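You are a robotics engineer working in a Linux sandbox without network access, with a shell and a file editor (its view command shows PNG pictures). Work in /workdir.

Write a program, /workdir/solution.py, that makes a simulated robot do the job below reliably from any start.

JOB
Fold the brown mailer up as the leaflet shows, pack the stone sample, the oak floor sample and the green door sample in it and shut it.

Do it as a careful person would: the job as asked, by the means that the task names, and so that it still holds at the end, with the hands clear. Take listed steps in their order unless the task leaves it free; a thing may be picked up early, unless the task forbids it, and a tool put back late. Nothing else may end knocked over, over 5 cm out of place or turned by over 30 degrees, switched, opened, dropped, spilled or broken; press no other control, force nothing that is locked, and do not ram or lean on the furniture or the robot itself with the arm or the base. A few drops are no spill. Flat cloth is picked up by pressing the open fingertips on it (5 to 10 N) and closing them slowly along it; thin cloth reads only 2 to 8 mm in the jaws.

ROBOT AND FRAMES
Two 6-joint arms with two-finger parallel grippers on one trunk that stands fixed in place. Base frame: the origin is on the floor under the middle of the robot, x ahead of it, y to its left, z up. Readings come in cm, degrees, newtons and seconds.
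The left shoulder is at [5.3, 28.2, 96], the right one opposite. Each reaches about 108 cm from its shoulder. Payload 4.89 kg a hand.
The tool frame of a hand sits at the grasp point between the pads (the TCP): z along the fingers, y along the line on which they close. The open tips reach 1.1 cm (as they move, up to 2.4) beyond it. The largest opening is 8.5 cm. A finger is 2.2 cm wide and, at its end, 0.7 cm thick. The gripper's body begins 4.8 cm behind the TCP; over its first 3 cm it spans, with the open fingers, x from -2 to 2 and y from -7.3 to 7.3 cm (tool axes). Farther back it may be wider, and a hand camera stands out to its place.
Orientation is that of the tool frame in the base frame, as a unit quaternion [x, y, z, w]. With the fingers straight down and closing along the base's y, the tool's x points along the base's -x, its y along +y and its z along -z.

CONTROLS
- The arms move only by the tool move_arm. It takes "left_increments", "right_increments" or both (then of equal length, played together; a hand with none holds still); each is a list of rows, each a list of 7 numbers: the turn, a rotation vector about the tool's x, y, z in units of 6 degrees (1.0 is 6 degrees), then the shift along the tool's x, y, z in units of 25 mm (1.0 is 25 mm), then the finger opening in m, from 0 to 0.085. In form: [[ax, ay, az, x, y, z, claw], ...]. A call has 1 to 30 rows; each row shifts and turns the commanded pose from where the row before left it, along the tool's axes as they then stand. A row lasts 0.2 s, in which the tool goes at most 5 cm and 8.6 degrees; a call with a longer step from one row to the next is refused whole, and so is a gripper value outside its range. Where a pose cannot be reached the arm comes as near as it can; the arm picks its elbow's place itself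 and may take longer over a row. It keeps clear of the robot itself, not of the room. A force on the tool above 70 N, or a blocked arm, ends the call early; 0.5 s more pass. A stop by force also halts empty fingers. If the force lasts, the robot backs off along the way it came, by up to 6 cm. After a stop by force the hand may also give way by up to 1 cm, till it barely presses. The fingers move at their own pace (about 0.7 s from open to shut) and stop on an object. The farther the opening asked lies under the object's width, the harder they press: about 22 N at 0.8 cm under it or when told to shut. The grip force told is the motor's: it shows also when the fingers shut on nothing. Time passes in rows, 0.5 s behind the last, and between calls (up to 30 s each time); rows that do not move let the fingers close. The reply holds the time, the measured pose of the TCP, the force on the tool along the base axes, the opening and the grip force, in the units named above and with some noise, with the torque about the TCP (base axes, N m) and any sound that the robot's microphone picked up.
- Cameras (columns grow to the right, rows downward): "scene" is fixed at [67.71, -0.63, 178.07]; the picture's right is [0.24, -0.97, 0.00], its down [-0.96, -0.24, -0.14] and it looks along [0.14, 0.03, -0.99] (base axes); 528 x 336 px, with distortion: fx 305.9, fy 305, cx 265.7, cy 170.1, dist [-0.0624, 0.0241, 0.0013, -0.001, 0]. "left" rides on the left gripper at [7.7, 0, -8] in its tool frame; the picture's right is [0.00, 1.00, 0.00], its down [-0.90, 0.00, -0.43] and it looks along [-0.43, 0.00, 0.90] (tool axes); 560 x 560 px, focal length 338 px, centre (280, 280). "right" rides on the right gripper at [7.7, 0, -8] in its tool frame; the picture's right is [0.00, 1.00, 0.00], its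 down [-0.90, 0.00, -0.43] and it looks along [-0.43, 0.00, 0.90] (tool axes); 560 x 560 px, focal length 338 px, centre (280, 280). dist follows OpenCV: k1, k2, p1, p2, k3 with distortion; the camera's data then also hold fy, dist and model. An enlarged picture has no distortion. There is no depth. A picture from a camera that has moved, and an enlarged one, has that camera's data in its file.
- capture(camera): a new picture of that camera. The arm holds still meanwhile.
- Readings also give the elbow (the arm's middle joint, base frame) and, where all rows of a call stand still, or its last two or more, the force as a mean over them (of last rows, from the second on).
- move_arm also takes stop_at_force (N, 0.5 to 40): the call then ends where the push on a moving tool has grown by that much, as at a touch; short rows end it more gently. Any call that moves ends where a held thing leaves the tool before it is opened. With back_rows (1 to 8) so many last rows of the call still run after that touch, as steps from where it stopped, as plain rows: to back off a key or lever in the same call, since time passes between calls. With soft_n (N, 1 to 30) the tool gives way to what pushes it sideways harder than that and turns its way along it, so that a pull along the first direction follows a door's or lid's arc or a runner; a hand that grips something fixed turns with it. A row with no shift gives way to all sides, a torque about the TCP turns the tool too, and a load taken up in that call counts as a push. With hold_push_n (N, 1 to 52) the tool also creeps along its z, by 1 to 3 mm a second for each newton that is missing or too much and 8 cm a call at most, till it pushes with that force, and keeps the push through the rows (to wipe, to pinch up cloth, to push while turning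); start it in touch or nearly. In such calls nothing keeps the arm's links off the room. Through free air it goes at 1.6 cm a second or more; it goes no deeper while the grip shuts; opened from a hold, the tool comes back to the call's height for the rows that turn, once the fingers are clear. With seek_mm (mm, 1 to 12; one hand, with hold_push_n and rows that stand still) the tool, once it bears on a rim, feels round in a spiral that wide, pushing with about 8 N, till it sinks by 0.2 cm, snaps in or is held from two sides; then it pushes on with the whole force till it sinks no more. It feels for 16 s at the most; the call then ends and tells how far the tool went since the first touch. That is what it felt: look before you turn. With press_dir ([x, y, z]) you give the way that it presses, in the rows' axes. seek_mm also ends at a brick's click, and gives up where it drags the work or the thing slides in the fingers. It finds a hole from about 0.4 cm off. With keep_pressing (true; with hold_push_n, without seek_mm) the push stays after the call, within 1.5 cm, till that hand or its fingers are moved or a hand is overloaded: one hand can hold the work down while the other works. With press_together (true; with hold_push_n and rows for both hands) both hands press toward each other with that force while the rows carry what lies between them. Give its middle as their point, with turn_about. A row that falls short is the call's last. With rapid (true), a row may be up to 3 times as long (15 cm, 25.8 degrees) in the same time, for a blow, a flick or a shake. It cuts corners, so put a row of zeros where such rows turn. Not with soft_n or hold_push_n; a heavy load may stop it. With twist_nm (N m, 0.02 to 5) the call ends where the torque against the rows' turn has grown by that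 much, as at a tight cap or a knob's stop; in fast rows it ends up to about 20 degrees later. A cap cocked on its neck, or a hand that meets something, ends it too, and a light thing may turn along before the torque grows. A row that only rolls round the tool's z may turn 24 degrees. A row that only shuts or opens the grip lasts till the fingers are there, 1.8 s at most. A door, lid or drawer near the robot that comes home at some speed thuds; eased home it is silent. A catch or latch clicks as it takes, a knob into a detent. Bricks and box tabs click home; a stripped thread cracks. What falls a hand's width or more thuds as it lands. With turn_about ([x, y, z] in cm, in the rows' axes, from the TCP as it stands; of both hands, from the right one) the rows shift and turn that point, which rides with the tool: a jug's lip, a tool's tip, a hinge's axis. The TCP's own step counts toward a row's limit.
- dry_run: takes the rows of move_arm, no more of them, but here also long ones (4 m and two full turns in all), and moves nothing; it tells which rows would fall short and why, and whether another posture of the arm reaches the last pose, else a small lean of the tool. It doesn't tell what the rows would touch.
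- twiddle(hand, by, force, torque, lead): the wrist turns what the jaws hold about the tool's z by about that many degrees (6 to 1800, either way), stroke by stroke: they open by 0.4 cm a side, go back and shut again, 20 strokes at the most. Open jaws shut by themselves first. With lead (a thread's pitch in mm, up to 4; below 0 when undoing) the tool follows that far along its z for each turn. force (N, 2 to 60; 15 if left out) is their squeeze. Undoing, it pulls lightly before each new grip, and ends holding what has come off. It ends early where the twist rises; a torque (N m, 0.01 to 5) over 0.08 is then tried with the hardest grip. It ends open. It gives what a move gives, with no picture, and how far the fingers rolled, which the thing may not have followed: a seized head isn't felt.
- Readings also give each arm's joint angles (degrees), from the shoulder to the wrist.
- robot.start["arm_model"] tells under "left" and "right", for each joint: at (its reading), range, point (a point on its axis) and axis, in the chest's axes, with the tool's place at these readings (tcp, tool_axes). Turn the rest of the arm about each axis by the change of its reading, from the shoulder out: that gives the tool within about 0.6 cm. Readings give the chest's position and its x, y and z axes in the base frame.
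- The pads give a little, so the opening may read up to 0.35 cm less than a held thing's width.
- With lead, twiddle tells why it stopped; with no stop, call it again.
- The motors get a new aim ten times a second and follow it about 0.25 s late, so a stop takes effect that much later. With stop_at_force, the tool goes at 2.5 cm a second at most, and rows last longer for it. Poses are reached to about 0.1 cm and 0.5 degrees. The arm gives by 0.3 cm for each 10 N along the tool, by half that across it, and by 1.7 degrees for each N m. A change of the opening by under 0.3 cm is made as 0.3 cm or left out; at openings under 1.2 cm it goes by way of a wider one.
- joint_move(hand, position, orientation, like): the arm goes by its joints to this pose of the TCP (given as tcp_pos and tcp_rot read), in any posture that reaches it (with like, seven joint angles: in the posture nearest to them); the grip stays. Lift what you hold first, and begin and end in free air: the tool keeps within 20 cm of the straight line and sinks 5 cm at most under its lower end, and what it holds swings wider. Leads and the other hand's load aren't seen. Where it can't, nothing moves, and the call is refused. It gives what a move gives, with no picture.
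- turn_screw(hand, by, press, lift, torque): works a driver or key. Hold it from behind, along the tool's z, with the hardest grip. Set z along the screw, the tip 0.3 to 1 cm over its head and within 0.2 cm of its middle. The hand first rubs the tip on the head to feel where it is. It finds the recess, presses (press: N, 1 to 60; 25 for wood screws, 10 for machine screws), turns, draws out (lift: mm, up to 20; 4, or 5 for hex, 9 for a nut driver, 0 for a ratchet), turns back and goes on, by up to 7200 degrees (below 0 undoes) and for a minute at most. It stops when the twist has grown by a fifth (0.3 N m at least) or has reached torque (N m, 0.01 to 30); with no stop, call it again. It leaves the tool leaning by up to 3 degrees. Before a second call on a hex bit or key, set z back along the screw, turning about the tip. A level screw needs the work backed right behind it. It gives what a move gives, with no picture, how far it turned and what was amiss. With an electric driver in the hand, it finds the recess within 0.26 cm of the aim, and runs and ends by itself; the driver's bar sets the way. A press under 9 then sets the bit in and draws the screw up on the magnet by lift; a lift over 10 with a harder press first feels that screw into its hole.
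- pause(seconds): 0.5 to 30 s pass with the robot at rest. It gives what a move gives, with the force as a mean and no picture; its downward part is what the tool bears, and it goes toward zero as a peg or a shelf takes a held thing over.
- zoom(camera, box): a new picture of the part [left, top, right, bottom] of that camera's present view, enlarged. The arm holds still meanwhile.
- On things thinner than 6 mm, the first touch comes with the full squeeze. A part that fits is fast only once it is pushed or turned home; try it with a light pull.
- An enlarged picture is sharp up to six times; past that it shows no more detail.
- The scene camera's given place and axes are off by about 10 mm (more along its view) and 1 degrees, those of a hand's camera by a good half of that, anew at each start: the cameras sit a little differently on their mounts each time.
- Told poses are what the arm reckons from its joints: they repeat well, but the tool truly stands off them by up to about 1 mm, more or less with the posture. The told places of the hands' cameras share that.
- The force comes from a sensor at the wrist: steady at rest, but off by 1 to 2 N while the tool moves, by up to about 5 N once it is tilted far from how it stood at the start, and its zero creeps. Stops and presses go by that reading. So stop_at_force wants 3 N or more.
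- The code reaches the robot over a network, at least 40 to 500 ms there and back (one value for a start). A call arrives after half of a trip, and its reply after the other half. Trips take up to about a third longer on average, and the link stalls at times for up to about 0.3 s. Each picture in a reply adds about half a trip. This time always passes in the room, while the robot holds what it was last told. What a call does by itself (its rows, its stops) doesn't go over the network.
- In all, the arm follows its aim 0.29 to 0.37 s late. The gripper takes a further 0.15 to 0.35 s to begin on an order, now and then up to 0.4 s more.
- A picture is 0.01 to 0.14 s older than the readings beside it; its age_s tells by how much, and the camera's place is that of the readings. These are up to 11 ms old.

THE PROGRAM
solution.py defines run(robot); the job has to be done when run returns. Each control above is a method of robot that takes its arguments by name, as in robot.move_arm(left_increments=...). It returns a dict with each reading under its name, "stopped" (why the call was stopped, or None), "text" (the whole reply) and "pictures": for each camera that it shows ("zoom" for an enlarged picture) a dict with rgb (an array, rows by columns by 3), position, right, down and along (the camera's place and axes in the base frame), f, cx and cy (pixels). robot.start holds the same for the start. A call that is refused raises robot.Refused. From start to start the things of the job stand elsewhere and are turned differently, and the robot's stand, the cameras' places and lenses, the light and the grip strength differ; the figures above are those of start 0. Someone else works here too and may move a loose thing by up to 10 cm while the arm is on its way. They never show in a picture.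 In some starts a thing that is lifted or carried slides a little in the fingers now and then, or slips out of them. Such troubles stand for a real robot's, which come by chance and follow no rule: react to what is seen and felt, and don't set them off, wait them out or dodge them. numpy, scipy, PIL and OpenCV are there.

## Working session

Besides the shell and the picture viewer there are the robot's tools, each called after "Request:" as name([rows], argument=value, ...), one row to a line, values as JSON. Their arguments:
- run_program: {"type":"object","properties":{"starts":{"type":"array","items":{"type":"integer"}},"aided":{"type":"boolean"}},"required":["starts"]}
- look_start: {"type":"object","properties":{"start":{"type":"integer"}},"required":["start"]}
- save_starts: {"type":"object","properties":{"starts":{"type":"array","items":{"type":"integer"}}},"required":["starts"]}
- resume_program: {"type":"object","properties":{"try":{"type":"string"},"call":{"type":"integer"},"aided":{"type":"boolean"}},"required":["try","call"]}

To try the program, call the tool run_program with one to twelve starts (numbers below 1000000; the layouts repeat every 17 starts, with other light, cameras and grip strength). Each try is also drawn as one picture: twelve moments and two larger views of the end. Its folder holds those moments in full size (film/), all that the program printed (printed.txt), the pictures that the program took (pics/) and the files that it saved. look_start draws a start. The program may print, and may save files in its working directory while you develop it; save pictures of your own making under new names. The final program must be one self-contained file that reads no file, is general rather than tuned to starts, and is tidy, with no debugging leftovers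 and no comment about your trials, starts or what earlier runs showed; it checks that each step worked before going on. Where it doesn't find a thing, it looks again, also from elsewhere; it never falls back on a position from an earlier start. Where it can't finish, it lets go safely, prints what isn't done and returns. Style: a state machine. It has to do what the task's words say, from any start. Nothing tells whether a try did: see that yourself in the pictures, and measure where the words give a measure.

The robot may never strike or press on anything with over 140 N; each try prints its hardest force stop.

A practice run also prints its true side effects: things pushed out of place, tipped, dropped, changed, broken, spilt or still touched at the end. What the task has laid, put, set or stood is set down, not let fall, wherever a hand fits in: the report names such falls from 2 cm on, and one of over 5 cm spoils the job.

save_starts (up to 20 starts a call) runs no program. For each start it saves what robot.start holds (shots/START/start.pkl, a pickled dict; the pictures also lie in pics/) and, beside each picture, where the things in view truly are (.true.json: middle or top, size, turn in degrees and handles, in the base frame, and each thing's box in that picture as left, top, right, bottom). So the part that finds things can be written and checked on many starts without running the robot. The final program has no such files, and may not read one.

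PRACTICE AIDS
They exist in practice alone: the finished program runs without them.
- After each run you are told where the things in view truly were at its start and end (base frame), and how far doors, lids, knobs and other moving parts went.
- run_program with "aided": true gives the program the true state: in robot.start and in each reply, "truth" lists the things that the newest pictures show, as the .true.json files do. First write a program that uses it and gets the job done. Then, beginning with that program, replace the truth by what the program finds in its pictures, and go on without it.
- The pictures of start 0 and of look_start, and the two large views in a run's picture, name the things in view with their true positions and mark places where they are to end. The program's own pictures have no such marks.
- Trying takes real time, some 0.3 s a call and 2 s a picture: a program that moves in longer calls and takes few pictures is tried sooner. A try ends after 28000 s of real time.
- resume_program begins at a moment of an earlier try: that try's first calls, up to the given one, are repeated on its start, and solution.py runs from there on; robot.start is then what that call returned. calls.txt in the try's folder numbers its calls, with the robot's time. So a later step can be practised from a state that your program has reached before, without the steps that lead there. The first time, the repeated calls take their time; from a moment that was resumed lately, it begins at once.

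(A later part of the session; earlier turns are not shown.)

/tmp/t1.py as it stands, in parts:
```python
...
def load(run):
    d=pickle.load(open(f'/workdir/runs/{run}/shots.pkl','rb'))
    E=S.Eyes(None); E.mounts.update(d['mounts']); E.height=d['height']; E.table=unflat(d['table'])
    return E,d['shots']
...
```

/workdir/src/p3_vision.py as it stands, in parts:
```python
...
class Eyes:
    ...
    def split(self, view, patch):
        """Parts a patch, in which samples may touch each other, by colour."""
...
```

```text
truly, at the start (base frame, cm): brown mailer middle [74.1, -3.9, 74.1], turned -74.0 degrees; stone sample middle [68.9, 23.4, 74.9], turned -40.0 degrees; brown mailer inside top [74.5, -3.8, 74.3], turned -74.0 degrees; oak floor sample middle [65.9, -34.3, 74.8], turned 129.0 degrees; green door sample middle [91.9, 21.8, 74.8], turned -116.0 degrees; brown mailer right front ear middle [68.6, -18.1, 74.1], turned to -0.0 degrees (shut 90.0, open 0.0); brown mailer front wall middle [65.2, -6.4, 74.1], turned to 0.0 degrees (shut 90.0, open 0.0); brown mailer left inner wall middle [68.7, 15.3, 74.1], turned to 0.0 degrees (shut 90.0, open 0.0); brown mailer left wall top middle [69.7, 12.0, 74.1], turned to 0.0 degrees (shut 90.0, open 0.0); brown mailer right outer wall middle [77.6, -16.4, 74.1], turned to 0.0 degrees (shut 90.0, open 0.0); brown mailer left outer wall middle [70.6, 8.6, 74.1], turned to 0.0 degrees (shut 90.0, open 0.0); brown mailer right wall top middle [78.5, -19.8, 74.1], turned to 0.0 degrees (shut 90.0, open 0.0); brown mailer right inner wall middle [79.5, -23.1, 74.1], turned to 0.0 degrees (shut 90.0, open 0.0); brown mailer left front ear middle [62.0, 5.4, 74.1], turned to -0.0 degrees (shut 90.0, open 0.0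); brown mailer left back ear middle [79.6, 10.4, 74.1], turned to 0.0 degrees (shut 90.0, open 0.0)
truly, at the end (base frame, cm): brown mailer middle [68.6, 2.8, 74.1], turned -87.0 degrees; brown mailer left wall top middle [68.1, 12.3, 80.4], turned to 92.9 degrees (shut 90.0, open 0.0); brown mailer left outer wall middle [68.1, 12.6, 77.3], turned to 89.6 degrees (shut 90.0, open 0.0); brown mailer left lid wing middle [68.2, 10.9, 77.9], turned to 103.3 degrees (shut 90.0, open 0.0); brown mailer left inner wall middle [68.1, 11.9, 77.3], turned to 86.5 degrees (shut 90.0, open 0.0); brown mailer right wall top middle [69.0, -6.7, 80.4], turned to 91.1 degrees (shut 90.0, open 0.0)
truly, parts that move: brown mailer right front ear turns from 90 (shut) to 0 (open) degrees: -0 at the start, -0 to 170.3 on the way, 89.5 at the end; brown mailer front wall turns from 90 (shut) to 0 (open) degrees: 0 at the start, 0 to 107.5 on the way, 89.2 at the end; brown mailer left inner wall turns from 90 (shut) to 0 (open) degrees: 0 at the start, 0 to 108.9 on the way, 86.5 at the end; brown mailer left wall top turns from 90 (shut) to 0 (open) degrees: 0 at the start, 0 to 99.3 on the way, 92.9 at the end; brown mailer right outer wall turns from 90 (shut) to 0 (open) degrees: 0 at the start, -0.2 to 90.4 on the way, 89.6 at the end; brown mailer left outer wall turns from 90 (shut) to 0 (open) degrees: 0 at the start, 0 to 90.4 on the way, 89.6 at the end; brown mailer right wall top turns from 90 (shut) to 0 (open) degrees: 0 at the start, 0 to 99.7 on the way, 91.1 at the end; brown mailer right inner wall turns from 90 (shut) to 0 (open) degrees: 0 at the start, 0 to 109.2 on the way, 88.2 at the end
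clear_table: the stone sample is not where it was
clear_table: the stone sample is not where it was
side_wall: the right hand does not hold the card
pack: the green door sample is not where it was
The mailer is folded, packed and shut.

start 116: the program ran to its end; ended at 604 s after 374 calls; force stops 0; side effects: none; picture: runs/063_start116/film.png
truly, at the start (base frame, cm): brown mailer middle [88.9, 8.2, 74.1], turned 101.0 degrees; stone sample middle [67.0, 38.3, 74.9], turned 35.0 degrees; brown mailer inside top [88.5, 8.1, 74.3], turned 101.0 degrees; oak floor sample middle [72.9, -37.1, 74.8], turned 125.0 degrees; green door sample middle [77.8, 42.3, 74.8], turned 27.0 degrees; brown mailer tuck flap middle [62.2, 2.8, 74.1], turned to -0.0 degrees (shut 90.0, open 0.0); brown mailer left lid wing middle [72.9, -6.3, 74.1], turned to 0.0 degrees (shut 90.0, open 0.0); brown mailer right lid wing middle [68.6, 15.3, 74.1], turned to 0.0 degrees (shut 90.0, open 0.0); brown mailer lid middle [70.8, 4.5, 74.1], turned to -0.0 degrees (shut 90.0, open 0.0); brown mailer left back ear middle [82.3, -5.7, 74.1], turned to 0.0 degrees (shut 90.0, open 0.0); brown mailer right back ear middle [77.5, 18.3, 74.1], turned to 0.0 degrees (shut 90.0, open 0.0)
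truly, at the end (base frame, cm): brown mailer middle [68.5, 3.3, 74.1], turned -85.0 degrees; brown mailer left wall top middle [67.6, 12.7, 80.4], turned to 93.7 degrees (shut 90.0, open 0.0); brown mailer left outer wall middle [67.6, 13.1, 77.3], turned to 89.6 degrees (shut 90.0, open 0.0); brown mailer left lid wing middle [67.8, 11.4, 77.9], turned to 103.3 degrees (shut 90.0, open 0.0); brown mailer left inner wall middle [67.7, 12.4, 77.3], turned to 85.6 degrees (shut 90.0, open 0.0); brown mailer right wall top middle [69.4, -6.2, 80.4], turned to 91.0 degrees (shut 90.0, open 0.0)
truly, parts that move: brown mailer tuck flap turns from 90 (shut) to 0 (open) degrees: -0 at the start, -2.3 to 115.6 on the way, 88.5 at the end; brown mailer left lid wing turns from 90 (shut) to 0 (open) degrees: 0 at the start, 0 to 172 on the way, 103.3 at the end; brown mailer right lid wing turns from 90 (shut) to 0 (open) degrees: 0 at the start, -0.4 to 172 on the way, 97.9 at the end; brown mailer lid turns from 90 (shut) to 0 (open) degrees: -0 at the start, -40.1 to 91.1 on the way, 91.1 at the end; brown mailer left back ear turns from 90 (shut) to 0 (open) degrees: 0 at the start, -78.7 to 162.4 on the way, 89.5 at the end; brown mailer right back ear turns from 90 (shut) to 0 (open) degrees: 0 at the start, -78.7 to 164.9 on the way, 89.5 at the end; brown mailer left outer wall turns from 90 (shut) to 0 (open) degrees: 0 at the start, 0 to 90.4 on the way, 89.6 at the end; brown mailer back wall turns from 90 (shut) to 0 (open) degrees: -0 at the start, -0 to 161.2 on the way, 91.1 at the end
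The mailer is folded, packed and shut.

start 117: the program ran to its end; ended at 783 s after 386 calls; force stops 0; side effects: none; picture: runs/063_start117/film.png
truly, at the start (base frame, cm): brown mailer middle [73.9, 0.6, 74.1], turned -86.0 degrees; stone sample middle [79.5, 30.4, 74.9], turned -42.0 degrees; brown mailer inside top [74.3, 0.6, 74.3], turned -86.0 degrees; oak floor sample middle [71.9, -32.7, 74.8], turned 68.0 degrees; green door sample middle [92.8, 36.1, 74.8], turned -94.0 degrees; brown mailer right inner wall middle [75.2, -19.3, 74.1], turned to 0.0 degrees (shut 90.0, open 0.0); brown mailer right wall top middle [75.0, -15.9, 74.1], turned to 0.0 degrees (shut 90.0, open 0.0); brown mailer right front ear middle [65.6, -12.2, 74.1], turned to -0.0 degrees (shut 90.0, open 0.0); brown mailer right outer wall middle [74.8, -12.4, 74.1], turned to 0.0 degrees (shut 90.0, open 0.0); brown mailer left front ear middle [64.0, 12.2, 74.1], turned to -0.0 degrees (shut 90.0, open 0.0); brown mailer left inner wall middle [72.7, 20.4, 74.1], turned to 0.0 degrees (shut 90.0, open 0.0); brown mailer left wall top middle [72.9, 17.0, 74.1], turned to 0.0 degrees (shut 90.0, open 0.0); brown mailer left outer wall middle [73.1, 13.5, 74.1], turned to 0.0 degrees (shut 90.0, open 0.0); brown mailer right back ear middle [83.9, -11.1, 74.1], turned to 0.0 degrees (shut 90.0, open 0.0); brown mailer front wall middle [64.7, 0.0, 74.1], turned to 0.0 degrees (shut 90.0, open 0.0); brown mailer left back ear middle [82.3, 13.4, 74.1], turned to 0.0 degrees (shut 90.0, open 0.0)
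truly, at the end (base frame, cm): brown mailer left wall top middle [68.8, 12.8, 80.4], turned to 93.1 degrees (shut 90.0, open 0.0); brown mailer left outer wall middle [68.8, 13.1, 77.3], turned to 89.6 degrees (shut 90.0, open 0.0); brown mailer left lid wing middle [68.9, 11.4, 77.9], turned to 103.3 degrees (shut 90.0, open 0.0); brown mailer left inner wall middle [68.8, 12.4, 77.3], turned to 86.3 degrees (shut 90.0, open 0.0); brown mailer right wall top middle [69.3, -6.3, 80.4], turned to 90.6 degrees (shut 90.0, open 0.0); brown mailer lid middle [69.1, 3.2, 80.2], turned to 91.2 degrees (shut 90.0, open 0.0); brown mailer right outer wall middle [69.3, -6.6, 77.3], turned to 89.6 degrees (shut 90.0, open 0.0); brown mailer right inner wall middle [69.3, -5.9, 77.3], turned to 88.8 degrees (shut 90.0, open 0.0); brown mailer right lid wing middle [69.3, -5.1, 77.9], turned to 98.9 degrees (shut 90.0, open 0.0)
truly, parts that move: brown mailer right inner wall turns from 90 (shut) to 0 (open) degrees: 0 at the start, 0 to 109.5 on the way, 88.8 at the end; brown mailer right wall top turns from 90 (shut) to 0 (open) degrees: 0 at the start, 0 to 99.3 on the way, 90.6 at the end; brown mailer right front ear turns from 90 (shut) to 0 (open) degrees: -0 at the start, -0 to 171.9 on the way, 89.8 at the end; brown mailer right outer wall turns from 90 (shut) to 0 (open) degrees: 0 at the start, -0.3 to 90.4 on the way, 89.6 at the end; brown mailer left front ear turns from 90 (shut) to 0 (open) degrees: -0 at the start, -0 to 171.8 on the way, 89.7 at the end; brown mailer left inner wall turns from 90 (shut) to 0 (open) degrees: 0 at the start, 0 to 108.6 on the way, 86.3 at the end; brown mailer left wall top turns from 90 (shut) to 0 (open) degrees: 0 at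 the start, 0 to 99.2 on the way, 93.1 at the end; brown mailer left outer wall turns from 90 (shut) to 0 (open) degrees: 0 at the start, -0.1 to 90.4 on the way, 89.6 at the end
The mailer is folded, packed and shut.

start 118: the program ran to its end; ended at 615 s after 365 calls; force stops 0; side effects: none; picture: runs/063_start118/film.png
truly, at the start (base frame, cm): brown mailer middle [73.0, 0.2, 74.1], turned -95.0 degrees; stone sample middle [63.1, 21.6, 74.9], turned 104.0 degrees; brown mailer inside top [73.4, 0.2, 74.3], turned -95.0 degrees; oak floor sample middle [85.8, -41.2, 74.8], turned -120.0 degrees; green door sample middle [81.0, 33.9, 74.8], turned -46.0 degrees; brown mailer right inner wall middle [71.1, -19.6, 74.1], turned to 0.0 degrees (shut 90.0, open 0.0); brown mailer right wall top middle [71.5, -16.2, 74.1], turned to 0.0 degrees (shut 90.0, open 0.0); brown mailer right outer wall middle [71.8, -12.8, 74.1], turned to 0.0 degrees (shut 90.0, open 0.0); brown mailer right front ear middle [62.7, -11.2, 74.1], turned to -0.0 degrees (shut 90.0, open 0.0); brown mailer left inner wall middle [74.8, 20.0, 74.1], turned to 0.0 degrees (shut 90.0, open 0.0); brown mailer right back ear middle [81.0, -12.8, 74.1], turned to 0.0 degrees (shut 90.0, open 0.0); brown mailer left wall top middle [74.5, 16.6, 74.1], turned to 0.0 degrees (shut 90.0, open 0.0); brown mailer left front ear middle [64.9, 13.2, 74.1], turned to -0.0 degrees (shut 90.0, open 0.0); brown mailer left outer wall middle [74.1, 13.1, 74.1], turned to 0.0 degrees (shut 90.0, open 0.0); brown mailer front wall middle [63.7, 1.0, 74.1], turned to 0.0 degrees (shut 90.0, open 0.0); brown mailer back wall middle [82.2, -0.7, 74.1], turned to -0.0 degrees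 (shut 90.0, open 0.0)
truly, at the end (base frame, cm): brown mailer middle [68.0, 3.2, 74.1], turned -86.0 degrees; brown mailer left wall top middle [67.3, 12.7, 80.4], turned to 93.6 degrees (shut 90.0, open 0.0); brown mailer left outer wall middle [67.3, 13.0, 77.3], turned to 89.6 degrees (shut 90.0, open 0.0); brown mailer left lid wing middle [67.5, 11.4, 77.9], turned to 103.3 degrees (shut 90.0, open 0.0); brown mailer left inner wall middle [67.3, 12.3, 77.3], turned to 85.7 degrees (shut 90.0, open 0.0); brown mailer right wall top middle [68.7, -6.3, 80.4], turned to 91.2 degrees (shut 90.0, open 0.0); brown mailer lid middle [68.0, 3.2, 80.2], turned to 91.2 degrees (shut 90.0, open 0.0)
truly, parts that move: brown mailer right inner wall turns from 90 (shut) to 0 (open) degrees: 0 at the start, 0 to 109.1 on the way, 88.2 at the end; brown mailer right wall top turns from 90 (shut) to 0 (open) degrees: 0 at the start, 0 to 99.4 on the way, 91.2 at the end; brown mailer right outer wall turns from 90 (shut) to 0 (open) degrees: 0 at the start, -0.2 to 90.4 on the way, 89.6 at the end; brown mailer right front ear turns from 90 (shut) to 0 (open) degrees: -0 at the start, -0 to 168.9 on the way, 89.5 at the end; brown mailer left inner wall turns from 90 (shut) to 0 (open) degrees: 0 at the start, 0 to 108.7 on the way, 85.7 at the end; brown mailer right back ear turns from 90 (shut) to 0 (open) degrees: 0 at the start, -78.9 to 163 on the way, 89.5 at the end; brown mailer left wall top turns from 90 (shut) to 0 (open) degrees: 0 at the start, 0 to 99.2 on the way, 93.6 at the end; brown mailer left front ear turns from 90 (shut) to 0 (open) degrees: -0 at the start, -0 to 172 on the way, 89.6 at the end
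The mailer is folded, packed and shut.

start 119: the program ran to its end; ended at 698 s after 434 calls; force stops 0; side effects: none; picture: runs/063_start119/film.png
truly, at the start (base frame, cm): brown mailer middle [72.8, -2.3, 74.1], turned -83.0 degrees; stone sample middle [88.5, 26.2, 74.9], turned 67.0 degrees; brown mailer inside top [73.2, -2.3, 74.3], turned -83.0 degrees; oak floor sample middle [86.1, -29.5, 74.8], turned -157.0 degrees; green door sample middle [76.3, 27.8, 74.8], turned 8.0 degrees; brown mailer right front ear middle [65.2, -15.6, 74.1], turned to -0.0 degrees (shut 90.0, open 0.0); brown mailer right inner wall middle [75.2, -22.1, 74.1], turned to 0.0 degrees (shut 90.0, open 0.0); brown mailer right wall top middle [74.8, -18.7, 74.1], turned to 0.0 degrees (shut 90.0, open 0.0); brown mailer right outer wall middle [74.4, -15.2, 74.1], turned to 0.0 degrees (shut 90.0, open 0.0); brown mailer front wall middle [63.6, -3.4, 74.1], turned to 0.0 degrees (shut 90.0, open 0.0); brown mailer left inner wall middle [70.5, 17.4, 74.1], turned to 0.0 degrees (shut 90.0, open 0.0); brown mailer right back ear middle [83.4, -13.4, 74.1], turned to 0.0 degrees (shut 90.0, open 0.0); brown mailer left wall top middle [70.9, 14.0, 74.1], turned to 0.0 degrees (shut 90.0, open 0.0); brown mailer left outer wall middle [71.3, 10.6, 74.1], turned to 0.0 degrees (shut 90.0, open 0.0); brown mailer left front ear middle [62.3, 8.7, 74.1], turned to -0.0 degrees (shut 90.0, open 0.0); brown mailer back wall middle [82.1, -1.2, 74.1], turned to -0.0 degrees (shut 90.0, open 0.0)
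truly, at the end (base frame, cm): brown mailer left wall top middle [68.9, 12.9, 80.4], turned to 93.1 degrees (shut 90.0, open 0.0); brown mailer left outer wall middle [68.9, 13.3, 77.3], turned to 89.6 degrees (shut 90.0, open 0.0); brown mailer left lid wing middle [69.0, 11.6, 77.9], turned to 103.3 degrees (shut 90.0, open 0.0); brown mailer left inner wall middle [68.9, 12.6, 77.3], turned to 86.2 degrees (shut 90.0, open 0.0); brown mailer right wall top middle [69.8, -6.1, 80.5], turned to 85.4 degrees (shut 90.0, open 0.0); brown mailer lid middle [69.4, 3.4, 80.2], turned to 91.2 degrees (shut 90.0, open 0.0); brown mailer right outer wall middle [69.9, -6.4, 77.3], turned to 89.6 degrees (shut 90.0, open 0.0); brown mailer right inner wall middle [69.8, -5.7, 77.4], turned to 93.9 degrees (shut 90.0, open 0.0)
truly, parts that move: brown mailer right front ear turns from 90 (shut) to 0 (open) degrees: -0 at the start, -0 to 170.6 on the way, 89.5 at the end; brown mailer right inner wall turns from 90 (shut) to 0 (open) degrees: 0 at the start, 0 to 109.9 on the way, 93.9 at the end; brown mailer right wall top turns from 90 (shut) to 0 (open) degrees: 0 at the start, 0 to 99.2 on the way, 85.4 at the end; brown mailer right outer wall turns from 90 (shut) to 0 (open) degrees: 0 at the start, -0.3 to 90.4 on the way, 89.6 at the end; brown mailer front wall turns from 90 (shut) to 0 (open) degrees: 0 at the start, 0 to 106.8 on the way, 89.2 at the end; brown mailer left inner wall turns from 90 (shut) to 0 (open) degrees: 0 at the start, 0 to 110.4 on the way, 86.2 at the end; brown mailer right back ear turns from 90 (shut) to 0 (open) degrees: 0 at the start, -76.8 to 161.8 on the way, 89.5 at the end; brown mailer left wall top turns from 90 (shut) to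 0 (open) degrees: 0 at the start, 0 to 99.2 on the way, 93.1 at the end
pack: stopped in row 1 (right hand): the held thing left the tool
The mailer is folded, packed and shut.

start 120: the program ran to its end; ended at 819 s after 440 calls; force stops 0; side effects: none; picture: runs/063_start120/film.png
truly, at the start (base frame, cm): brown mailer middle [76.2, -2.9, 74.1], turned -113.0 degrees; stone sample middle [63.9, 22.8, 74.9], turned -173.0 degrees; brown mailer inside top [76.6, -3.1, 74.3], turned -113.0 degrees; oak floor sample middle [81.3, -29.1, 74.8], turned 57.0 degrees; green door sample middle [74.0, 27.2, 74.8], turned -114.0 degrees; brown mailer right front ear middle [63.0, -10.7, 74.1], turned to -0.0 degrees (shut 90.0, open 0.0); brown mailer right inner wall middle [68.6, -21.3, 74.1], turned to 0.0 degrees (shut 90.0, open 0.0); brown mailer right wall top middle [69.9, -18.2, 74.1], turned to 0.0 degrees (shut 90.0, open 0.0); brown mailer right outer wall middle [71.2, -14.9, 74.1], turned to 0.0 degrees (shut 90.0, open 0.0); brown mailer front wall middle [67.7, 0.6, 74.1], turned to 0.0 degrees (shut 90.0, open 0.0); brown mailer right back ear middle [80.0, -17.8, 74.1], turned to 0.0 degrees (shut 90.0, open 0.0); brown mailer left front ear middle [72.5, 11.9, 74.1], turned to -0.0 degrees (shut 90.0, open 0.0); brown mailer back wall middle [84.8, -6.5, 74.1], turned to -0.0 degrees (shut 90.0, open 0.0); brown mailer left outer wall middle [81.2, 9.1, 74.1], turned to 0.0 degrees (shut 90.0, open 0.0); brown mailer left wall top middle [82.6, 12.3, 74.1], turned to 0.0 degrees (shut 90.0, open 0.0); brown mailer left inner wall middle [83.9, 15.4, 74.1], turned to 0.0 degrees (shut 90.0, open 0.0)
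truly, at the end (base frame, cm): brown mailer middle [68.0, 3.3, 74.1], turned -87.0 degrees; brown mailer left wall top middle [67.5, 12.8, 80.4], turned to 94.4 degrees (shut 90.0, open 0.0); brown mailer left outer wall middle [67.5, 13.2, 77.3], turned to 89.6 degrees (shut 90.0, open 0.0); brown mailer left lid wing middle [67.6, 11.5, 77.9], turned to 103.3 degrees (shut 90.0, open 0.0); brown mailer left inner wall middle [67.5, 12.5, 77.3], turned to 85.0 degrees (shut 90.0, open 0.0); brown mailer right wall top middle [68.4, -6.2, 80.4], turned to 90.5 degrees (shut 90.0, open 0.0)
truly, parts that move: brown mailer right front ear turns from 90 (shut) to 0 (open) degrees: -0 at the start, -0 to 170.3 on the way, 89.6 at the end; brown mailer right inner wall turns from 90 (shut) to 0 (open) degrees: 0 at the start, 0 to 109.4 on the way, 88.8 at the end; brown mailer right wall top turns from 90 (shut) to 0 (open) degrees: 0 at the start, 0 to 99.3 on the way, 90.5 at the end; brown mailer right outer wall turns from 90 (shut) to 0 (open) degrees: 0 at the start, -0.3 to 90.4 on the way, 89.6 at the end; brown mailer front wall turns from 90 (shut) to 0 (open) degrees: 0 at the start, 0 to 107.5 on the way, 89.3 at the end; brown mailer right back ear turns from 90 (shut) to 0 (open) degrees: 0 at the start, -78.9 to 163.4 on the way, 89.7 at the end; brown mailer left front ear turns from 90 (shut) to 0 (open) degrees: -0 at the start, -0 to 170.4 on the way, 89.5 at the end; brown mailer back wall turns from 90 (shut) to 0 (open) degrees: -0 at the start, -0 to 161.4 on the way, 91 at the end
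clear_table: stopped in row 5 (left hand): the held thing left the tool
pack: stopped in row 7 (left hand): the held thing left the tool
The mailer is folded, packed and shut.

start 121: the program ran to its end; ended at 706 s after 396 calls; force stops 0; side effects: none; picture: runs/063_start121/film.png
truly, at the start (base frame, cm): brown mailer middle [74.0, 6.9, 74.1], turned -111.0 degrees; stone sample middle [89.3, 48.1, 74.9], turned 148.0 degrees; brown mailer inside top [74.4, 6.8, 74.3], turned -111.0 degrees; oak floor sample middle [68.1, -26.8, 74.8], turned -146.0 degrees; green door sample middle [72.6, 34.9, 74.8], turned -4.0 degrees; brown mailer left front ear middle [69.9, 21.6, 74.1], turned to -0.0 degrees (shut 90.0, open 0.0); brown mailer left inner wall middle [81.2, 25.5, 74.1], turned to 0.0 degrees (shut 90.0, open 0.0); brown mailer left wall top middle [80.0, 22.3, 74.1], turned to 0.0 degrees (shut 90.0, open 0.0); brown mailer right inner wall middle [66.8, -11.7, 74.1], turned to 0.0 degrees (shut 90.0, open 0.0); brown mailer right wall top middle [68.0, -8.5, 74.1], turned to 0.0 degrees (shut 90.0, open 0.0); brown mailer right front ear middle [61.0, -1.2, 74.1], turned to -0.0 degrees (shut 90.0, open 0.0); brown mailer left outer wall middle [78.7, 19.0, 74.1], turned to 0.0 degrees (shut 90.0, open 0.0); brown mailer right outer wall middle [69.3, -5.2, 74.1], turned to 0.0 degrees (shut 90.0, open 0.0); brown mailer right back ear middle [78.1, -7.8, 74.1], turned to 0.0 degrees (shut 90.0, open 0.0); brown mailer front wall middle [65.4, 10.3, 74.1], turned to 0.0 degrees (shut 90.0, open 0.0); brown mailer left back ear middle [87.0, 15.0, 74.1], turned to 0.0 degrees (shut 90.0, open 0.0)
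truly, at the end (base frame, cm): brown mailer middle [67.8, 3.2, 74.1], turned -87.0 degrees; brown mailer left wall top middle [67.2, 12.7, 80.4], turned to 93.1 degrees (shut 90.0, open 0.0); brown mailer left outer wall middle [67.2, 13.0, 77.3], turned to 89.6 degrees (shut 90.0, open 0.0); brown mailer left lid wing middle [67.4, 11.3, 77.9], turned to 103.3 degrees (shut 90.0, open 0.0); brown mailer left inner wall middle [67.3, 12.3, 77.3], turned to 86.2 degrees (shut 90.0, open 0.0); brown mailer right wall top middle [68.3, -6.4, 80.5], turned to 89.5 degrees (shut 90.0, open 0.0)
truly, parts that move: brown mailer left front ear turns from 90 (shut) to 0 (open) degrees: -0 at the start, -0 to 172 on the way, 89.9 at the end; brown mailer left inner wall turns from 90 (shut) to 0 (open) degrees: 0 at the start, 0 to 109.2 on the way, 86.2 at the end; brown mailer left wall top turns from 90 (shut) to 0 (open) degrees: 0 at the start, 0 to 99.2 on the way, 93.1 at the end; brown mailer right inner wall turns from 90 (shut) to 0 (open) degrees: 0 at the start, 0 to 109.4 on the way, 89.8 at the end; brown mailer right wall top turns from 90 (shut) to 0 (open) degrees: 0 at the start, 0 to 99.3 on the way, 89.5 at the end; brown mailer right front ear turns from 90 (shut) to 0 (open) degrees: -0 at the start, -0 to 169.2 on the way, 89.5 at the end; brown mailer left outer wall turns from 90 (shut) to 0 (open) degrees: 0 at the start, 0 to 90.5 on the way, 89.6 at the end; brown mailer right outer wall turns from 90 (shut) to 0 (open) degrees: 0 at the start, -0.2 to 90.4 on the way, 89.6 at the end
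The mailer is folded, packed and shut.

start 122: the program ran to its end; ended at 729 s after 441 calls; force stops 0; side effects: none; picture: runs/063_start122/film.png
truly, at the start (base frame, cm): brown mailer middle [78.9, -15.4, 74.1], turned 26.0 degrees; stone sample middle [64.4, 20.1, 74.9], turned 92.0 degrees; brown mailer inside top [78.8, -15.0, 74.3], turned 26.0 degrees; oak floor sample middle [85.8, -35.1, 74.8], turned -10.0 degrees; green door sample middle [89.7, 20.4, 74.8], turned -28.0 degrees; brown mailer left front ear middle [71.9, -29.0, 74.1], turned to -0.0 degrees (shut 90.0, open 0.0); brown mailer left inner wall middle [61.0, -24.0, 74.1], turned to 0.0 degrees (shut 90.0, open 0.0); brown mailer left wall top middle [64.1, -22.5, 74.1], turned to 0.0 degrees (shut 90.0, open 0.0); brown mailer left outer wall middle [67.2, -21.0, 74.1], turned to 0.0 degrees (shut 90.0, open 0.0); brown mailer front wall middle [82.9, -23.8, 74.1], turned to 0.0 degrees (shut 90.0, open 0.0); brown mailer left back ear middle [63.9, -12.4, 74.1], turned to 0.0 degrees (shut 90.0, open 0.0); brown mailer tuck flap middle [67.2, 9.2, 74.1], turned to -0.0 degrees (shut 90.0, open 0.0); brown mailer back wall middle [74.9, -7.0, 74.1], turned to -0.0 degrees (shut 90.0, open 0.0); brown mailer right front ear middle [93.9, -18.4, 74.1], turned to -0.0 degrees (shut 90.0, open 0.0); brown mailer left lid wing middle [61.0, -3.4, 74.1], turned to 0.0 degrees (shut 90.0, open 0.0); brown mailer lid middle [71.0, 1.2, 74.1], turned to -0.0 degrees (shut 90.0, open 0.0)
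truly, at the end (base frame, cm): brown mailer middle [67.8, 3.4, 74.1], turned -86.0 degrees; brown mailer left wall top middle [67.0, 12.9, 80.4], turned to 92.6 degrees (shut 90.0, open 0.0); brown mailer left outer wall middle [67.0, 13.3, 77.3], turned to 89.6 degrees (shut 90.0, open 0.0); brown mailer left lid wing middle [67.2, 11.6, 77.9], turned to 103.3 degrees (shut 90.0, open 0.0); brown mailer left inner wall middle [67.1, 12.5, 77.3], turned to 86.7 degrees (shut 90.0, open 0.0); brown mailer right wall top middle [68.5, -6.1, 80.4], turned to 91.6 degrees (shut 90.0, open 0.0); brown mailer lid middle [67.8, 3.4, 80.2], turned to 91.2 degrees (shut 90.0, open 0.0)
truly, parts that move: brown mailer left front ear turns from 90 (shut) to 0 (open) degrees: -0 at the start, -0 to 171.1 on the way, 89.6 at the end; brown mailer left inner wall turns from 90 (shut) to 0 (open) degrees: 0 at the start, 0 to 109 on the way, 86.7 at the end; brown mailer left wall top turns from 90 (shut) to 0 (open) degrees: 0 at the start, 0 to 99.3 on the way, 92.6 at the end; brown mailer left outer wall turns from 90 (shut) to 0 (open) degrees: 0 at the start, -0.1 to 90.4 on the way, 89.6 at the end; brown mailer front wall turns from 90 (shut) to 0 (open) degrees: 0 at the start, 0 to 108.1 on the way, 89.3 at the end; brown mailer left back ear turns from 90 (shut) to 0 (open) degrees: 0 at the start, -78.9 to 163 on the way, 89.5 at the end; brown mailer tuck flap turns from 90 (shut) to 0 (open) degrees: -0 at the start, -3 to 115.6 on the way, 88.4 at the end; brown mailer back wall turns from 90 (shut) to 0 (open) degrees: -0 at the start, -0 to 161.6 on the way, 91 at the end
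pack: the oak floor sample is not where it was
The mailer is folded, packed and shut.

start 123: the program ran to its end; ended at 577 s after 354 calls; force stops 0; side effects: none; picture: runs/063_start123/film.png
truly, at the start (base frame, cm): brown mailer middle [73.4, -2.8, 74.1], turned -80.0 degrees; stone sample middle [86.9, 33.2, 74.9], turned -132.0 degrees; brown mailer inside top [73.8, -2.7, 74.3], turned -80.0 degrees; oak floor sample middle [73.7, -37.6, 74.8], turned -30.0 degrees; green door sample middle [98.5, 25.0, 74.8], turned -62.0 degrees; brown mailer left inner wall middle [70.1, 16.9, 74.1], turned to 0.0 degrees (shut 90.0, open 0.0); brown mailer left wall top middle [70.7, 13.5, 74.1], turned to 0.0 degrees (shut 90.0, open 0.0); brown mailer right front ear middle [66.4, -16.4, 74.1], turned to -0.0 degrees (shut 90.0, open 0.0); brown mailer left outer wall middle [71.3, 10.1, 74.1], turned to 0.0 degrees (shut 90.0, open 0.0); brown mailer left front ear middle [62.3, 7.8, 74.1], turned to -0.0 degrees (shut 90.0, open 0.0); brown mailer front wall middle [64.3, -4.3, 74.1], turned to 0.0 degrees (shut 90.0, open 0.0); brown mailer left back ear middle [80.4, 10.8, 74.1], turned to 0.0 degrees (shut 90.0, open 0.0); brown mailer right outer wall middle [75.6, -15.6, 74.1], turned to 0.0 degrees (shut 90.0, open 0.0); brown mailer right wall top middle [76.2, -19.0, 74.1], turned to 0.0 degrees (shut 90.0, open 0.0); brown mailer right inner wall middle [76.8, -22.4, 74.1], turned to 0.0 degrees (shut 90.0, open 0.0); brown mailer left lid wing middle [89.9, 11.2, 74.1], turned to 0.0 degrees (shut 90.0, open 0.0)
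truly, at the end (base frame, cm): brown mailer middle [69.0, 3.2, 74.1], turned -87.0 degrees; brown mailer left wall top middle [68.5, 12.7, 80.4], turned to 93.0 degrees (shut 90.0, open 0.0); brown mailer left outer wall middle [68.5, 13.0, 77.3], turned to 89.6 degrees (shut 90.0, open 0.0); brown mailer left lid wing middle [68.6, 11.3, 77.9], turned to 103.3 degrees (shut 90.0, open 0.0); brown mailer left inner wall middle [68.5, 12.3, 77.3], turned to 86.4 degrees (shut 90.0, open 0.0); brown mailer right wall top middle [69.5, -6.3, 80.4], turned to 92.6 degrees (shut 90.0, open 0.0); brown mailer lid middle [69.0, 3.2, 80.2], turned to 91.1 degrees (shut 90.0, open 0.0); brown mailer right outer wall middle [69.5, -6.7, 77.3], turned to 89.6 degrees (shut 90.0, open 0.0); brown mailer right inner wall middle [69.5, -6.0, 77.3], turned to 86.8 degrees (shut 90.0, open 0.0); brown mailer right lid wing middle [69.5, -5.2, 77.9], turned to 97.9 degrees (shut 90.0, open 0.0)
truly, parts that move: brown mailer left inner wall turns from 90 (shut) to 0 (open) degrees: 0 at the start, 0 to 109 on the way, 86.4 at the end; brown mailer left wall top turns from 90 (shut) to 0 (open) degrees: 0 at the start, 0 to 99.2 on the way, 93 at the end; brown mailer right front ear turns from 90 (shut) to 0 (open) degrees: -0 at the start, -0 to 168.7 on the way, 89.5 at the end; brown mailer left outer wall turns from 90 (shut) to 0 (open) degrees: 0 at the start, 0 to 90.4 on the way, 89.6 at the end; brown mailer left front ear turns from 90 (shut) to 0 (open) degrees: -0 at the start, -0 to 171.6 on the way, 89.8 at the end; brown mailer front wall turns from 90 (shut) to 0 (open) degrees: 0 at the start, 0 to 108.4 on the way, 89.2 at the end; brown mailer left back ear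 turns from 90 (shut) to 0 (open) degrees: 0 at the start, -78.6 to 163.5 on the way, 89.6 at the end; brown mailer right outer wall turns from 90 (shut) to 0 (open) degrees: 0 at the start, -0.3 to 90.4 on the way, 89.6 at the end
The mailer is folded, packed and shut.
```

```bash
cd /workdir; cat > dev/mont.py <<'E'
import sys,glob,json,os,numpy as np
from PIL import Image, ImageDraw
def crop(f,half,z=77):
    d=json.load(open(f[:-4]+'.json')) if os.path.exists(f[:-4]+'.json') else json.load(open(os.path.dirname(f)+'/000_'+f.split('_')[-1][:-4]+'.json'))
    d=d.get('camera',d) if isinstance(d.get('camera'),dict) else d
    p=np.array(d['position'],float); 
    if np.abs(p).max()<5: p*=100
    v=np.array([X,3,z])-p; u=[v@np.array(d[k]) for k in('right','down','along')]
    cx,cy=d['cx']+d['f']*u[0]/u[2],d['cy']+d['f']*u[1]/u[2]; h=half*d['f']/u[2]
    return Image.open(f).convert('RGB').crop((int(cx-h),int(cy-h),int(cx+h),int(cy+h))).resize((S,S),Image.LANCZOS)
S=240; runs=sorted(glob.glob('/workdir/runs/%s_start*'%sys.argv[1]))
W=Image.new('RGB',(8*S,S*6))
for i,r in enumerate(runs):
    X=75 if int(r.split('start')[1])%17==11 else 69
    L,R,C=(sorted(glob.glob(r+'/pics/*_%s.png'%c)) for c in('left','right','scene'))
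    ims=[crop(L[-2],13),crop(L[-1],14),crop(R[-1],14),crop(C[-1],48)]
    for j,im in enumerate(ims):
        if j==0: ImageDraw.Draw(im).text((4,4),r.split('_')[-1],fill='yellow')
        W.paste(im,((i%2*4+j)*S,i//2*S))
W.save('/workdir/dev/mont_%s.png'%sys.argv[1])
E
ls runs/063_start112/pics | tail -8; cat runs/063_start112/pics/000_scene.json | head -c 500; python3 dev/mont.py 063
```

```text
415_right.json
415_right.png
449_scene.json
449_scene.png
450_left.json
450_left.png
451_right.json
451_right.png
{"position": [73.3, 11.46, 191.13], "right": [-0.6348, -0.7727, 0.0], "down": [-0.7611, 0.6253, -0.1724], "along": [0.1332, -0.1094, -0.985], "f": 353.5, "cx": 265.7, "cy": 170.1, "fy": 352.5, "dist": [-0.0624, 0.0241, 0.0013, -0.001, 0], "model": "radial", "age_s": 0.042}
```

View /workdir/dev/mont_063.png

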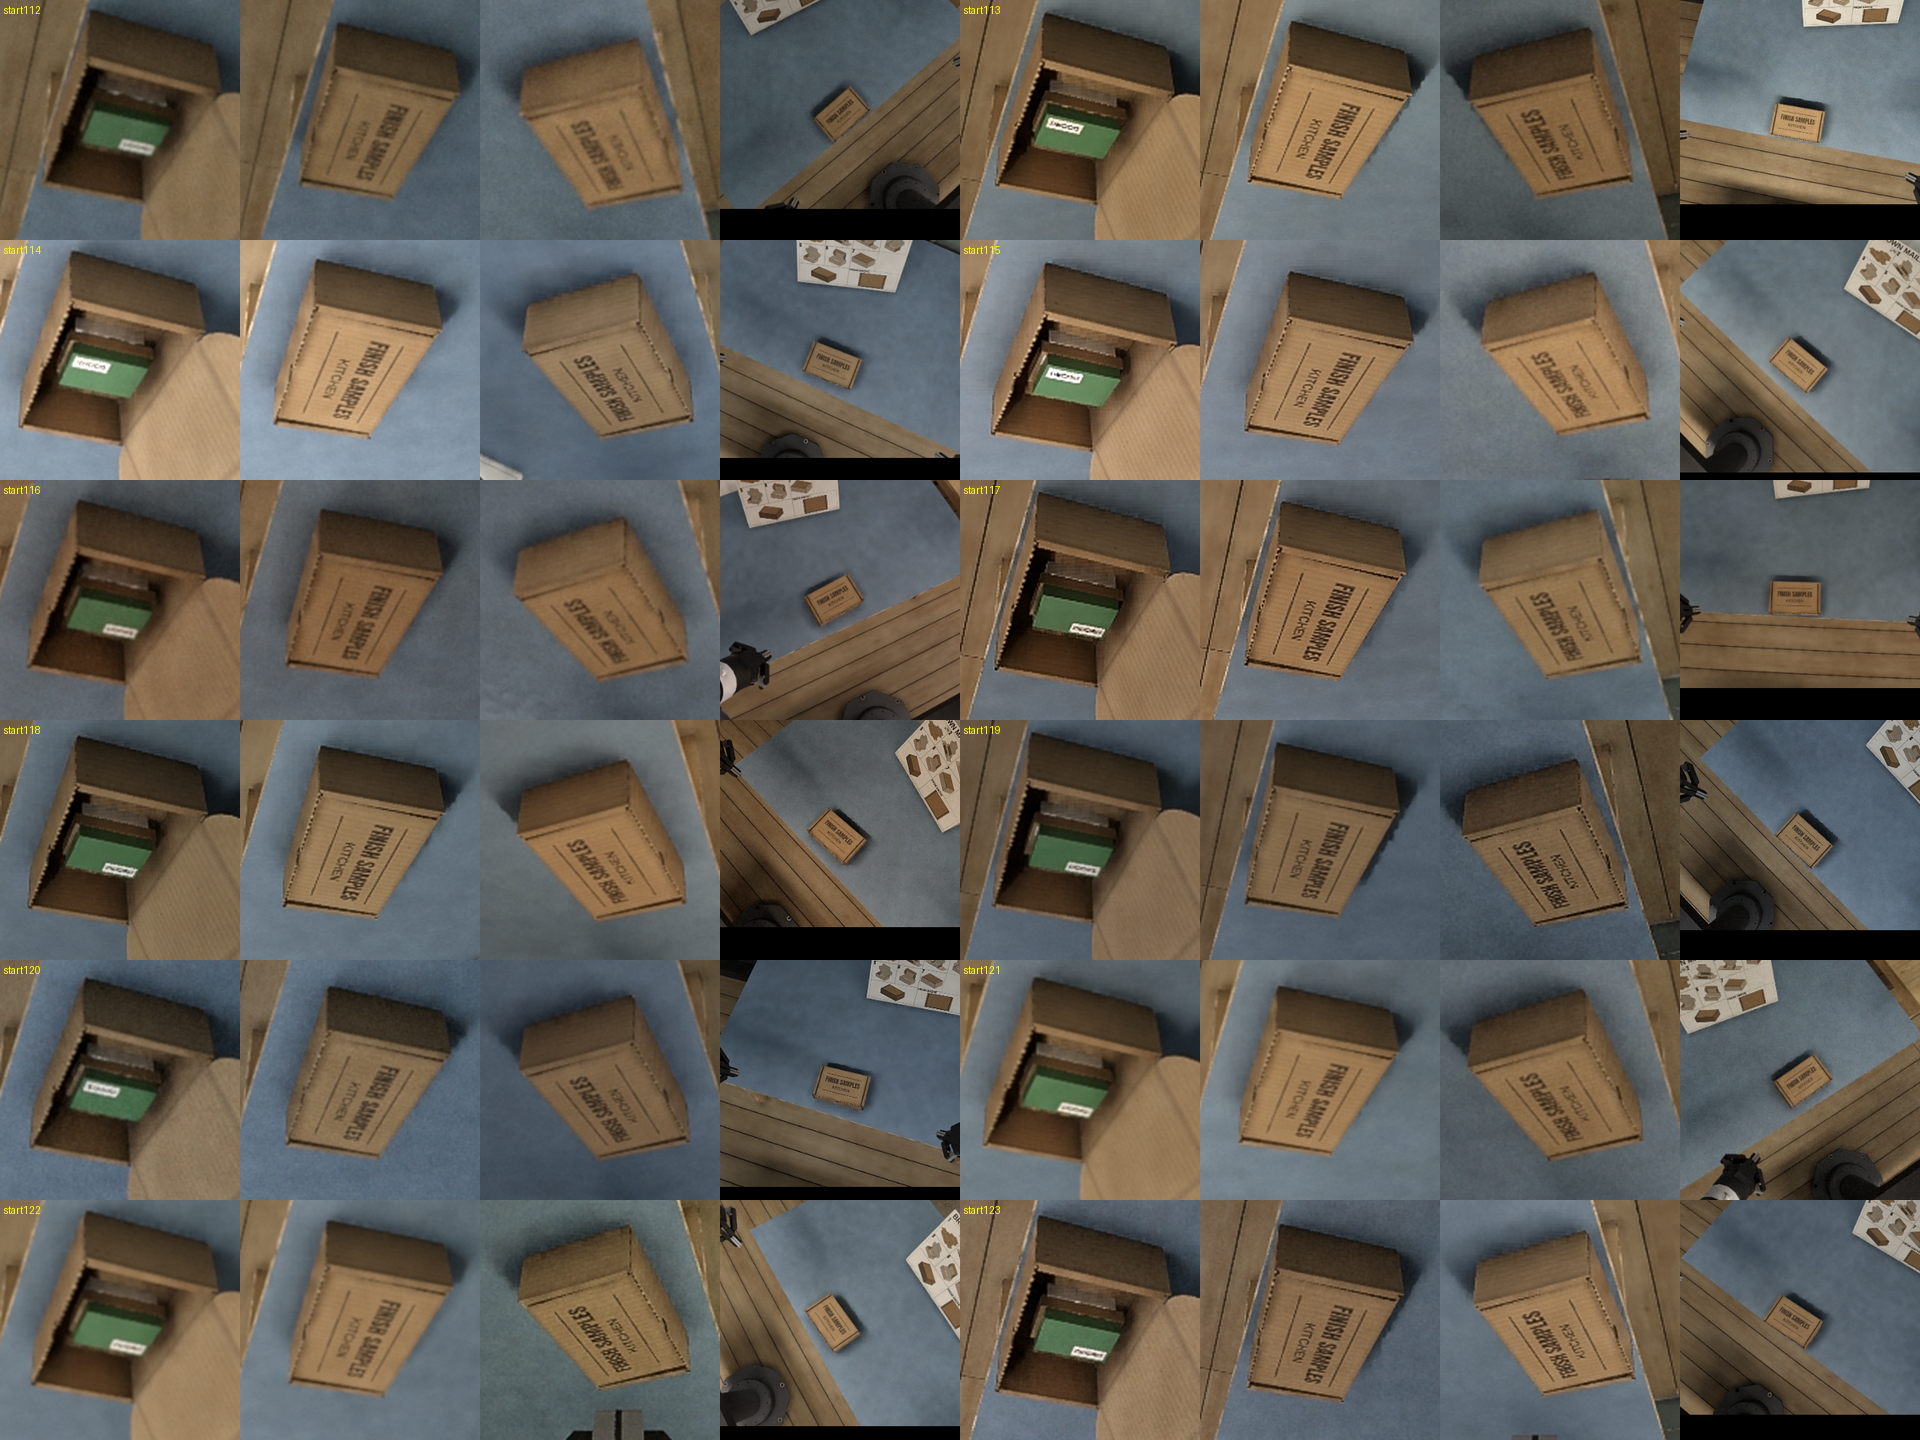

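```bash
cd /workdir; cd runs/063_start112/pics; python3 - <<'E'
import glob
from PIL import Image, ImageDraw
fs=sorted(glob.glob('*.png')); fs=[f for f in fs if 'right' not in f and int(f[:3])>345][-21:-1]
W=Image.new('RGB',(1900,1120))
for i,f in enumerate(fs):
    im=Image.open(f).convert('RGB')
    im=im.crop((100,30,480,310)) if 'scene' in f else im.resize((280,280))
    ImageDraw.Draw(im).text((4,4),f,fill='yellow'); W.paste(im,(i%5*380,i//5*280))
W.save('/workdir/dev/c112.png')
E
cd /workdir; cmp solution.py runs/063_start123/solution.py && echo same; grep -nE "open\(|pickle|truth|import |print\(|#" solution.py | cut -c1-140
```

```text
same
7:from collections import namedtuple
8:from contextlib import suppress
10:import cv2
11:import numpy as np
12:from scipy.spatial.transform import Rotation
27:# ---------------------------------------------------------------------------------------- geometry
132:# -------------------------------------------------------------------------------------------- arms
262:# ------------------------------------------------------------------------------------- the things
349:def footprint(name, place):
354:# ------------------------------------------------------------------------------------------ vision
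745:# ------------------------------------------------------------------------- where the hands must be
847:# Depth, opening and gap behind the lid, as the jaws go over a bent wing.
850:# Rise of the lid, bend of the tuck flap and the finger's distance from its crease, as the lid shuts.
892:# ------------------------------------------------------------------------------------------- skills
902:    # -- places
946:        return [footprint(other, place) for other, place in self.samples.items() if other != name]
952:        shape = np.uint8(Grid((-6, -6), (6.1, 6.1), grid.cell).cover([footprint(name, Frame(0 * Z, yaw))]))
962:    # -- getting clear
992:    # -- looking
1051:    # -- handling the samples
1166:    # -- moving the mailer
1251:    # -- folding the walls
1385:    # -- folding the lid
1454:# ------------------------------------------------------------------------------------ state machine
1479:                print(f'{self.state.__name__}: {trouble}')
1492:        print('Not done: ' + ', '.join(undone) if undone else 'The mailer is folded, packed and shut.')
1517:                if (taken & Table.GRID.cover([footprint(name, place)])).any()]
```

View /workdir/dev/c112.png

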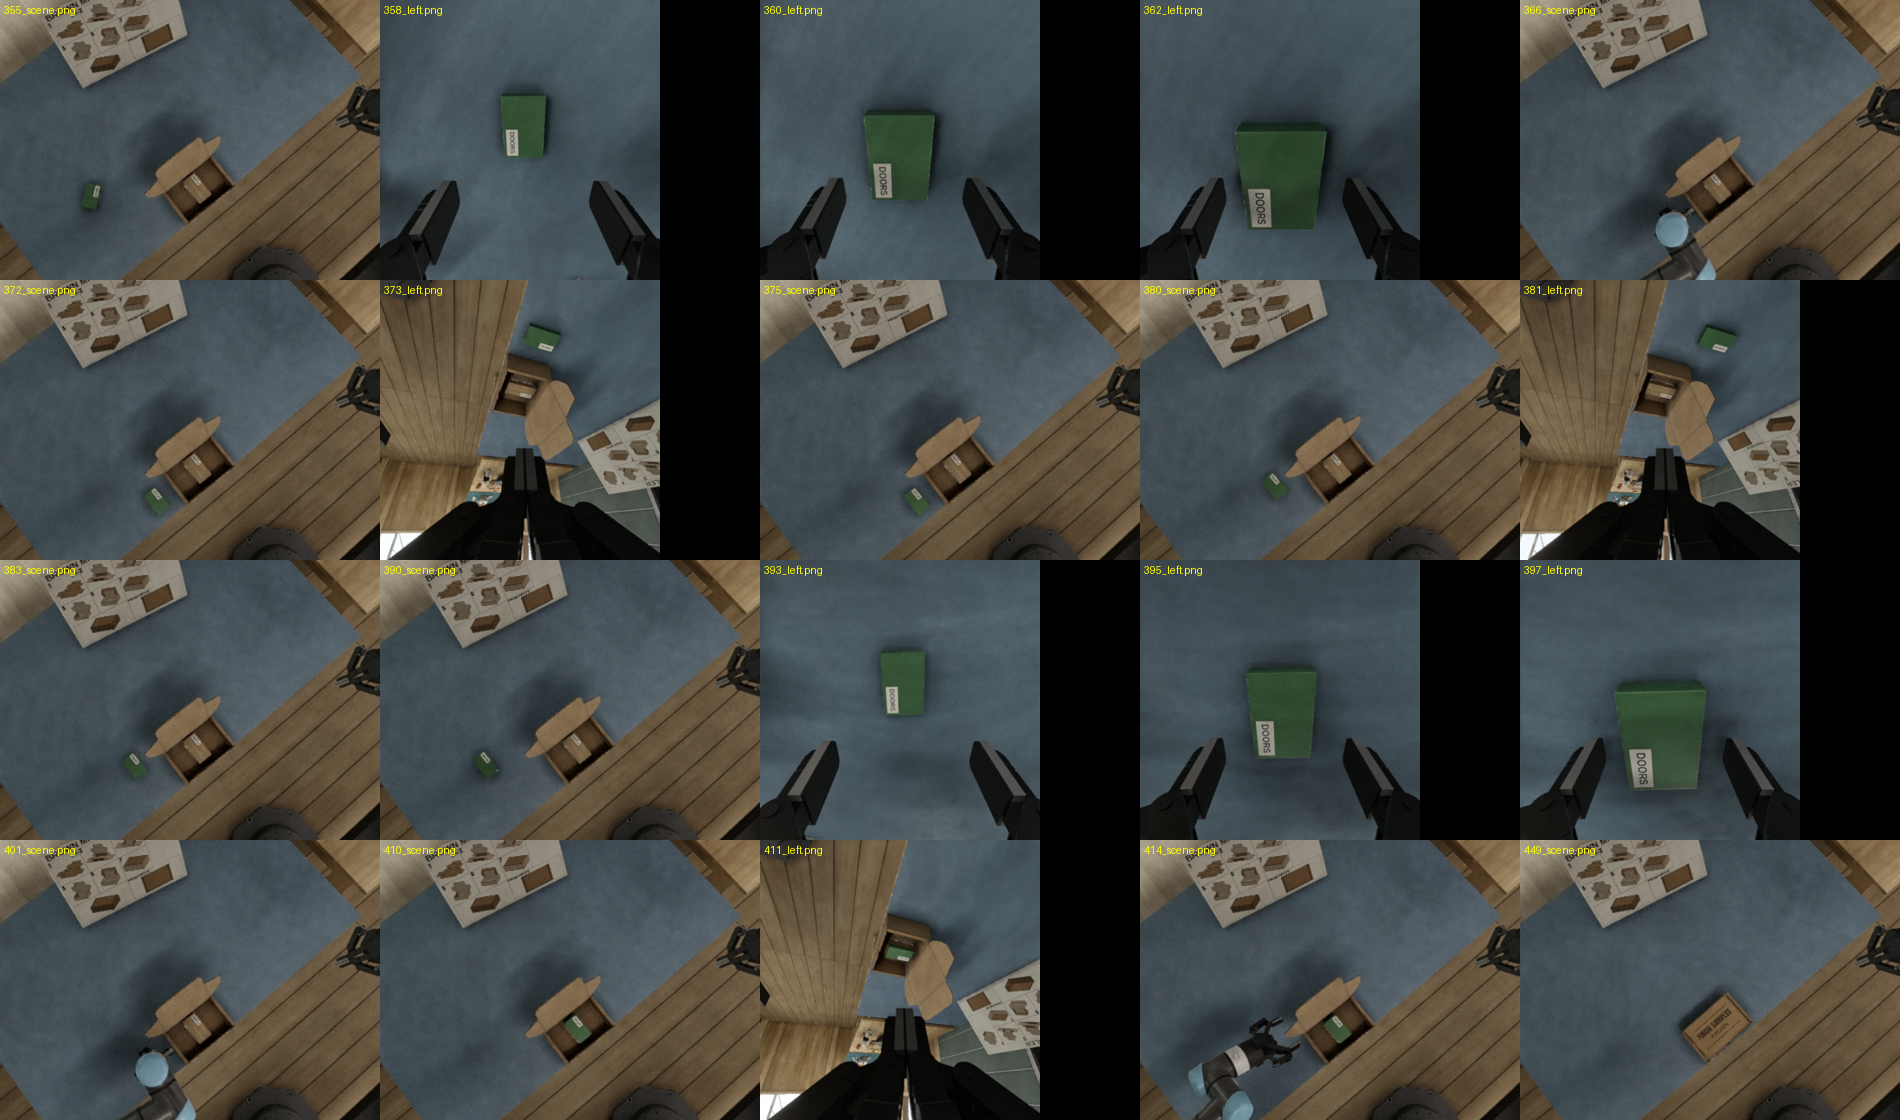

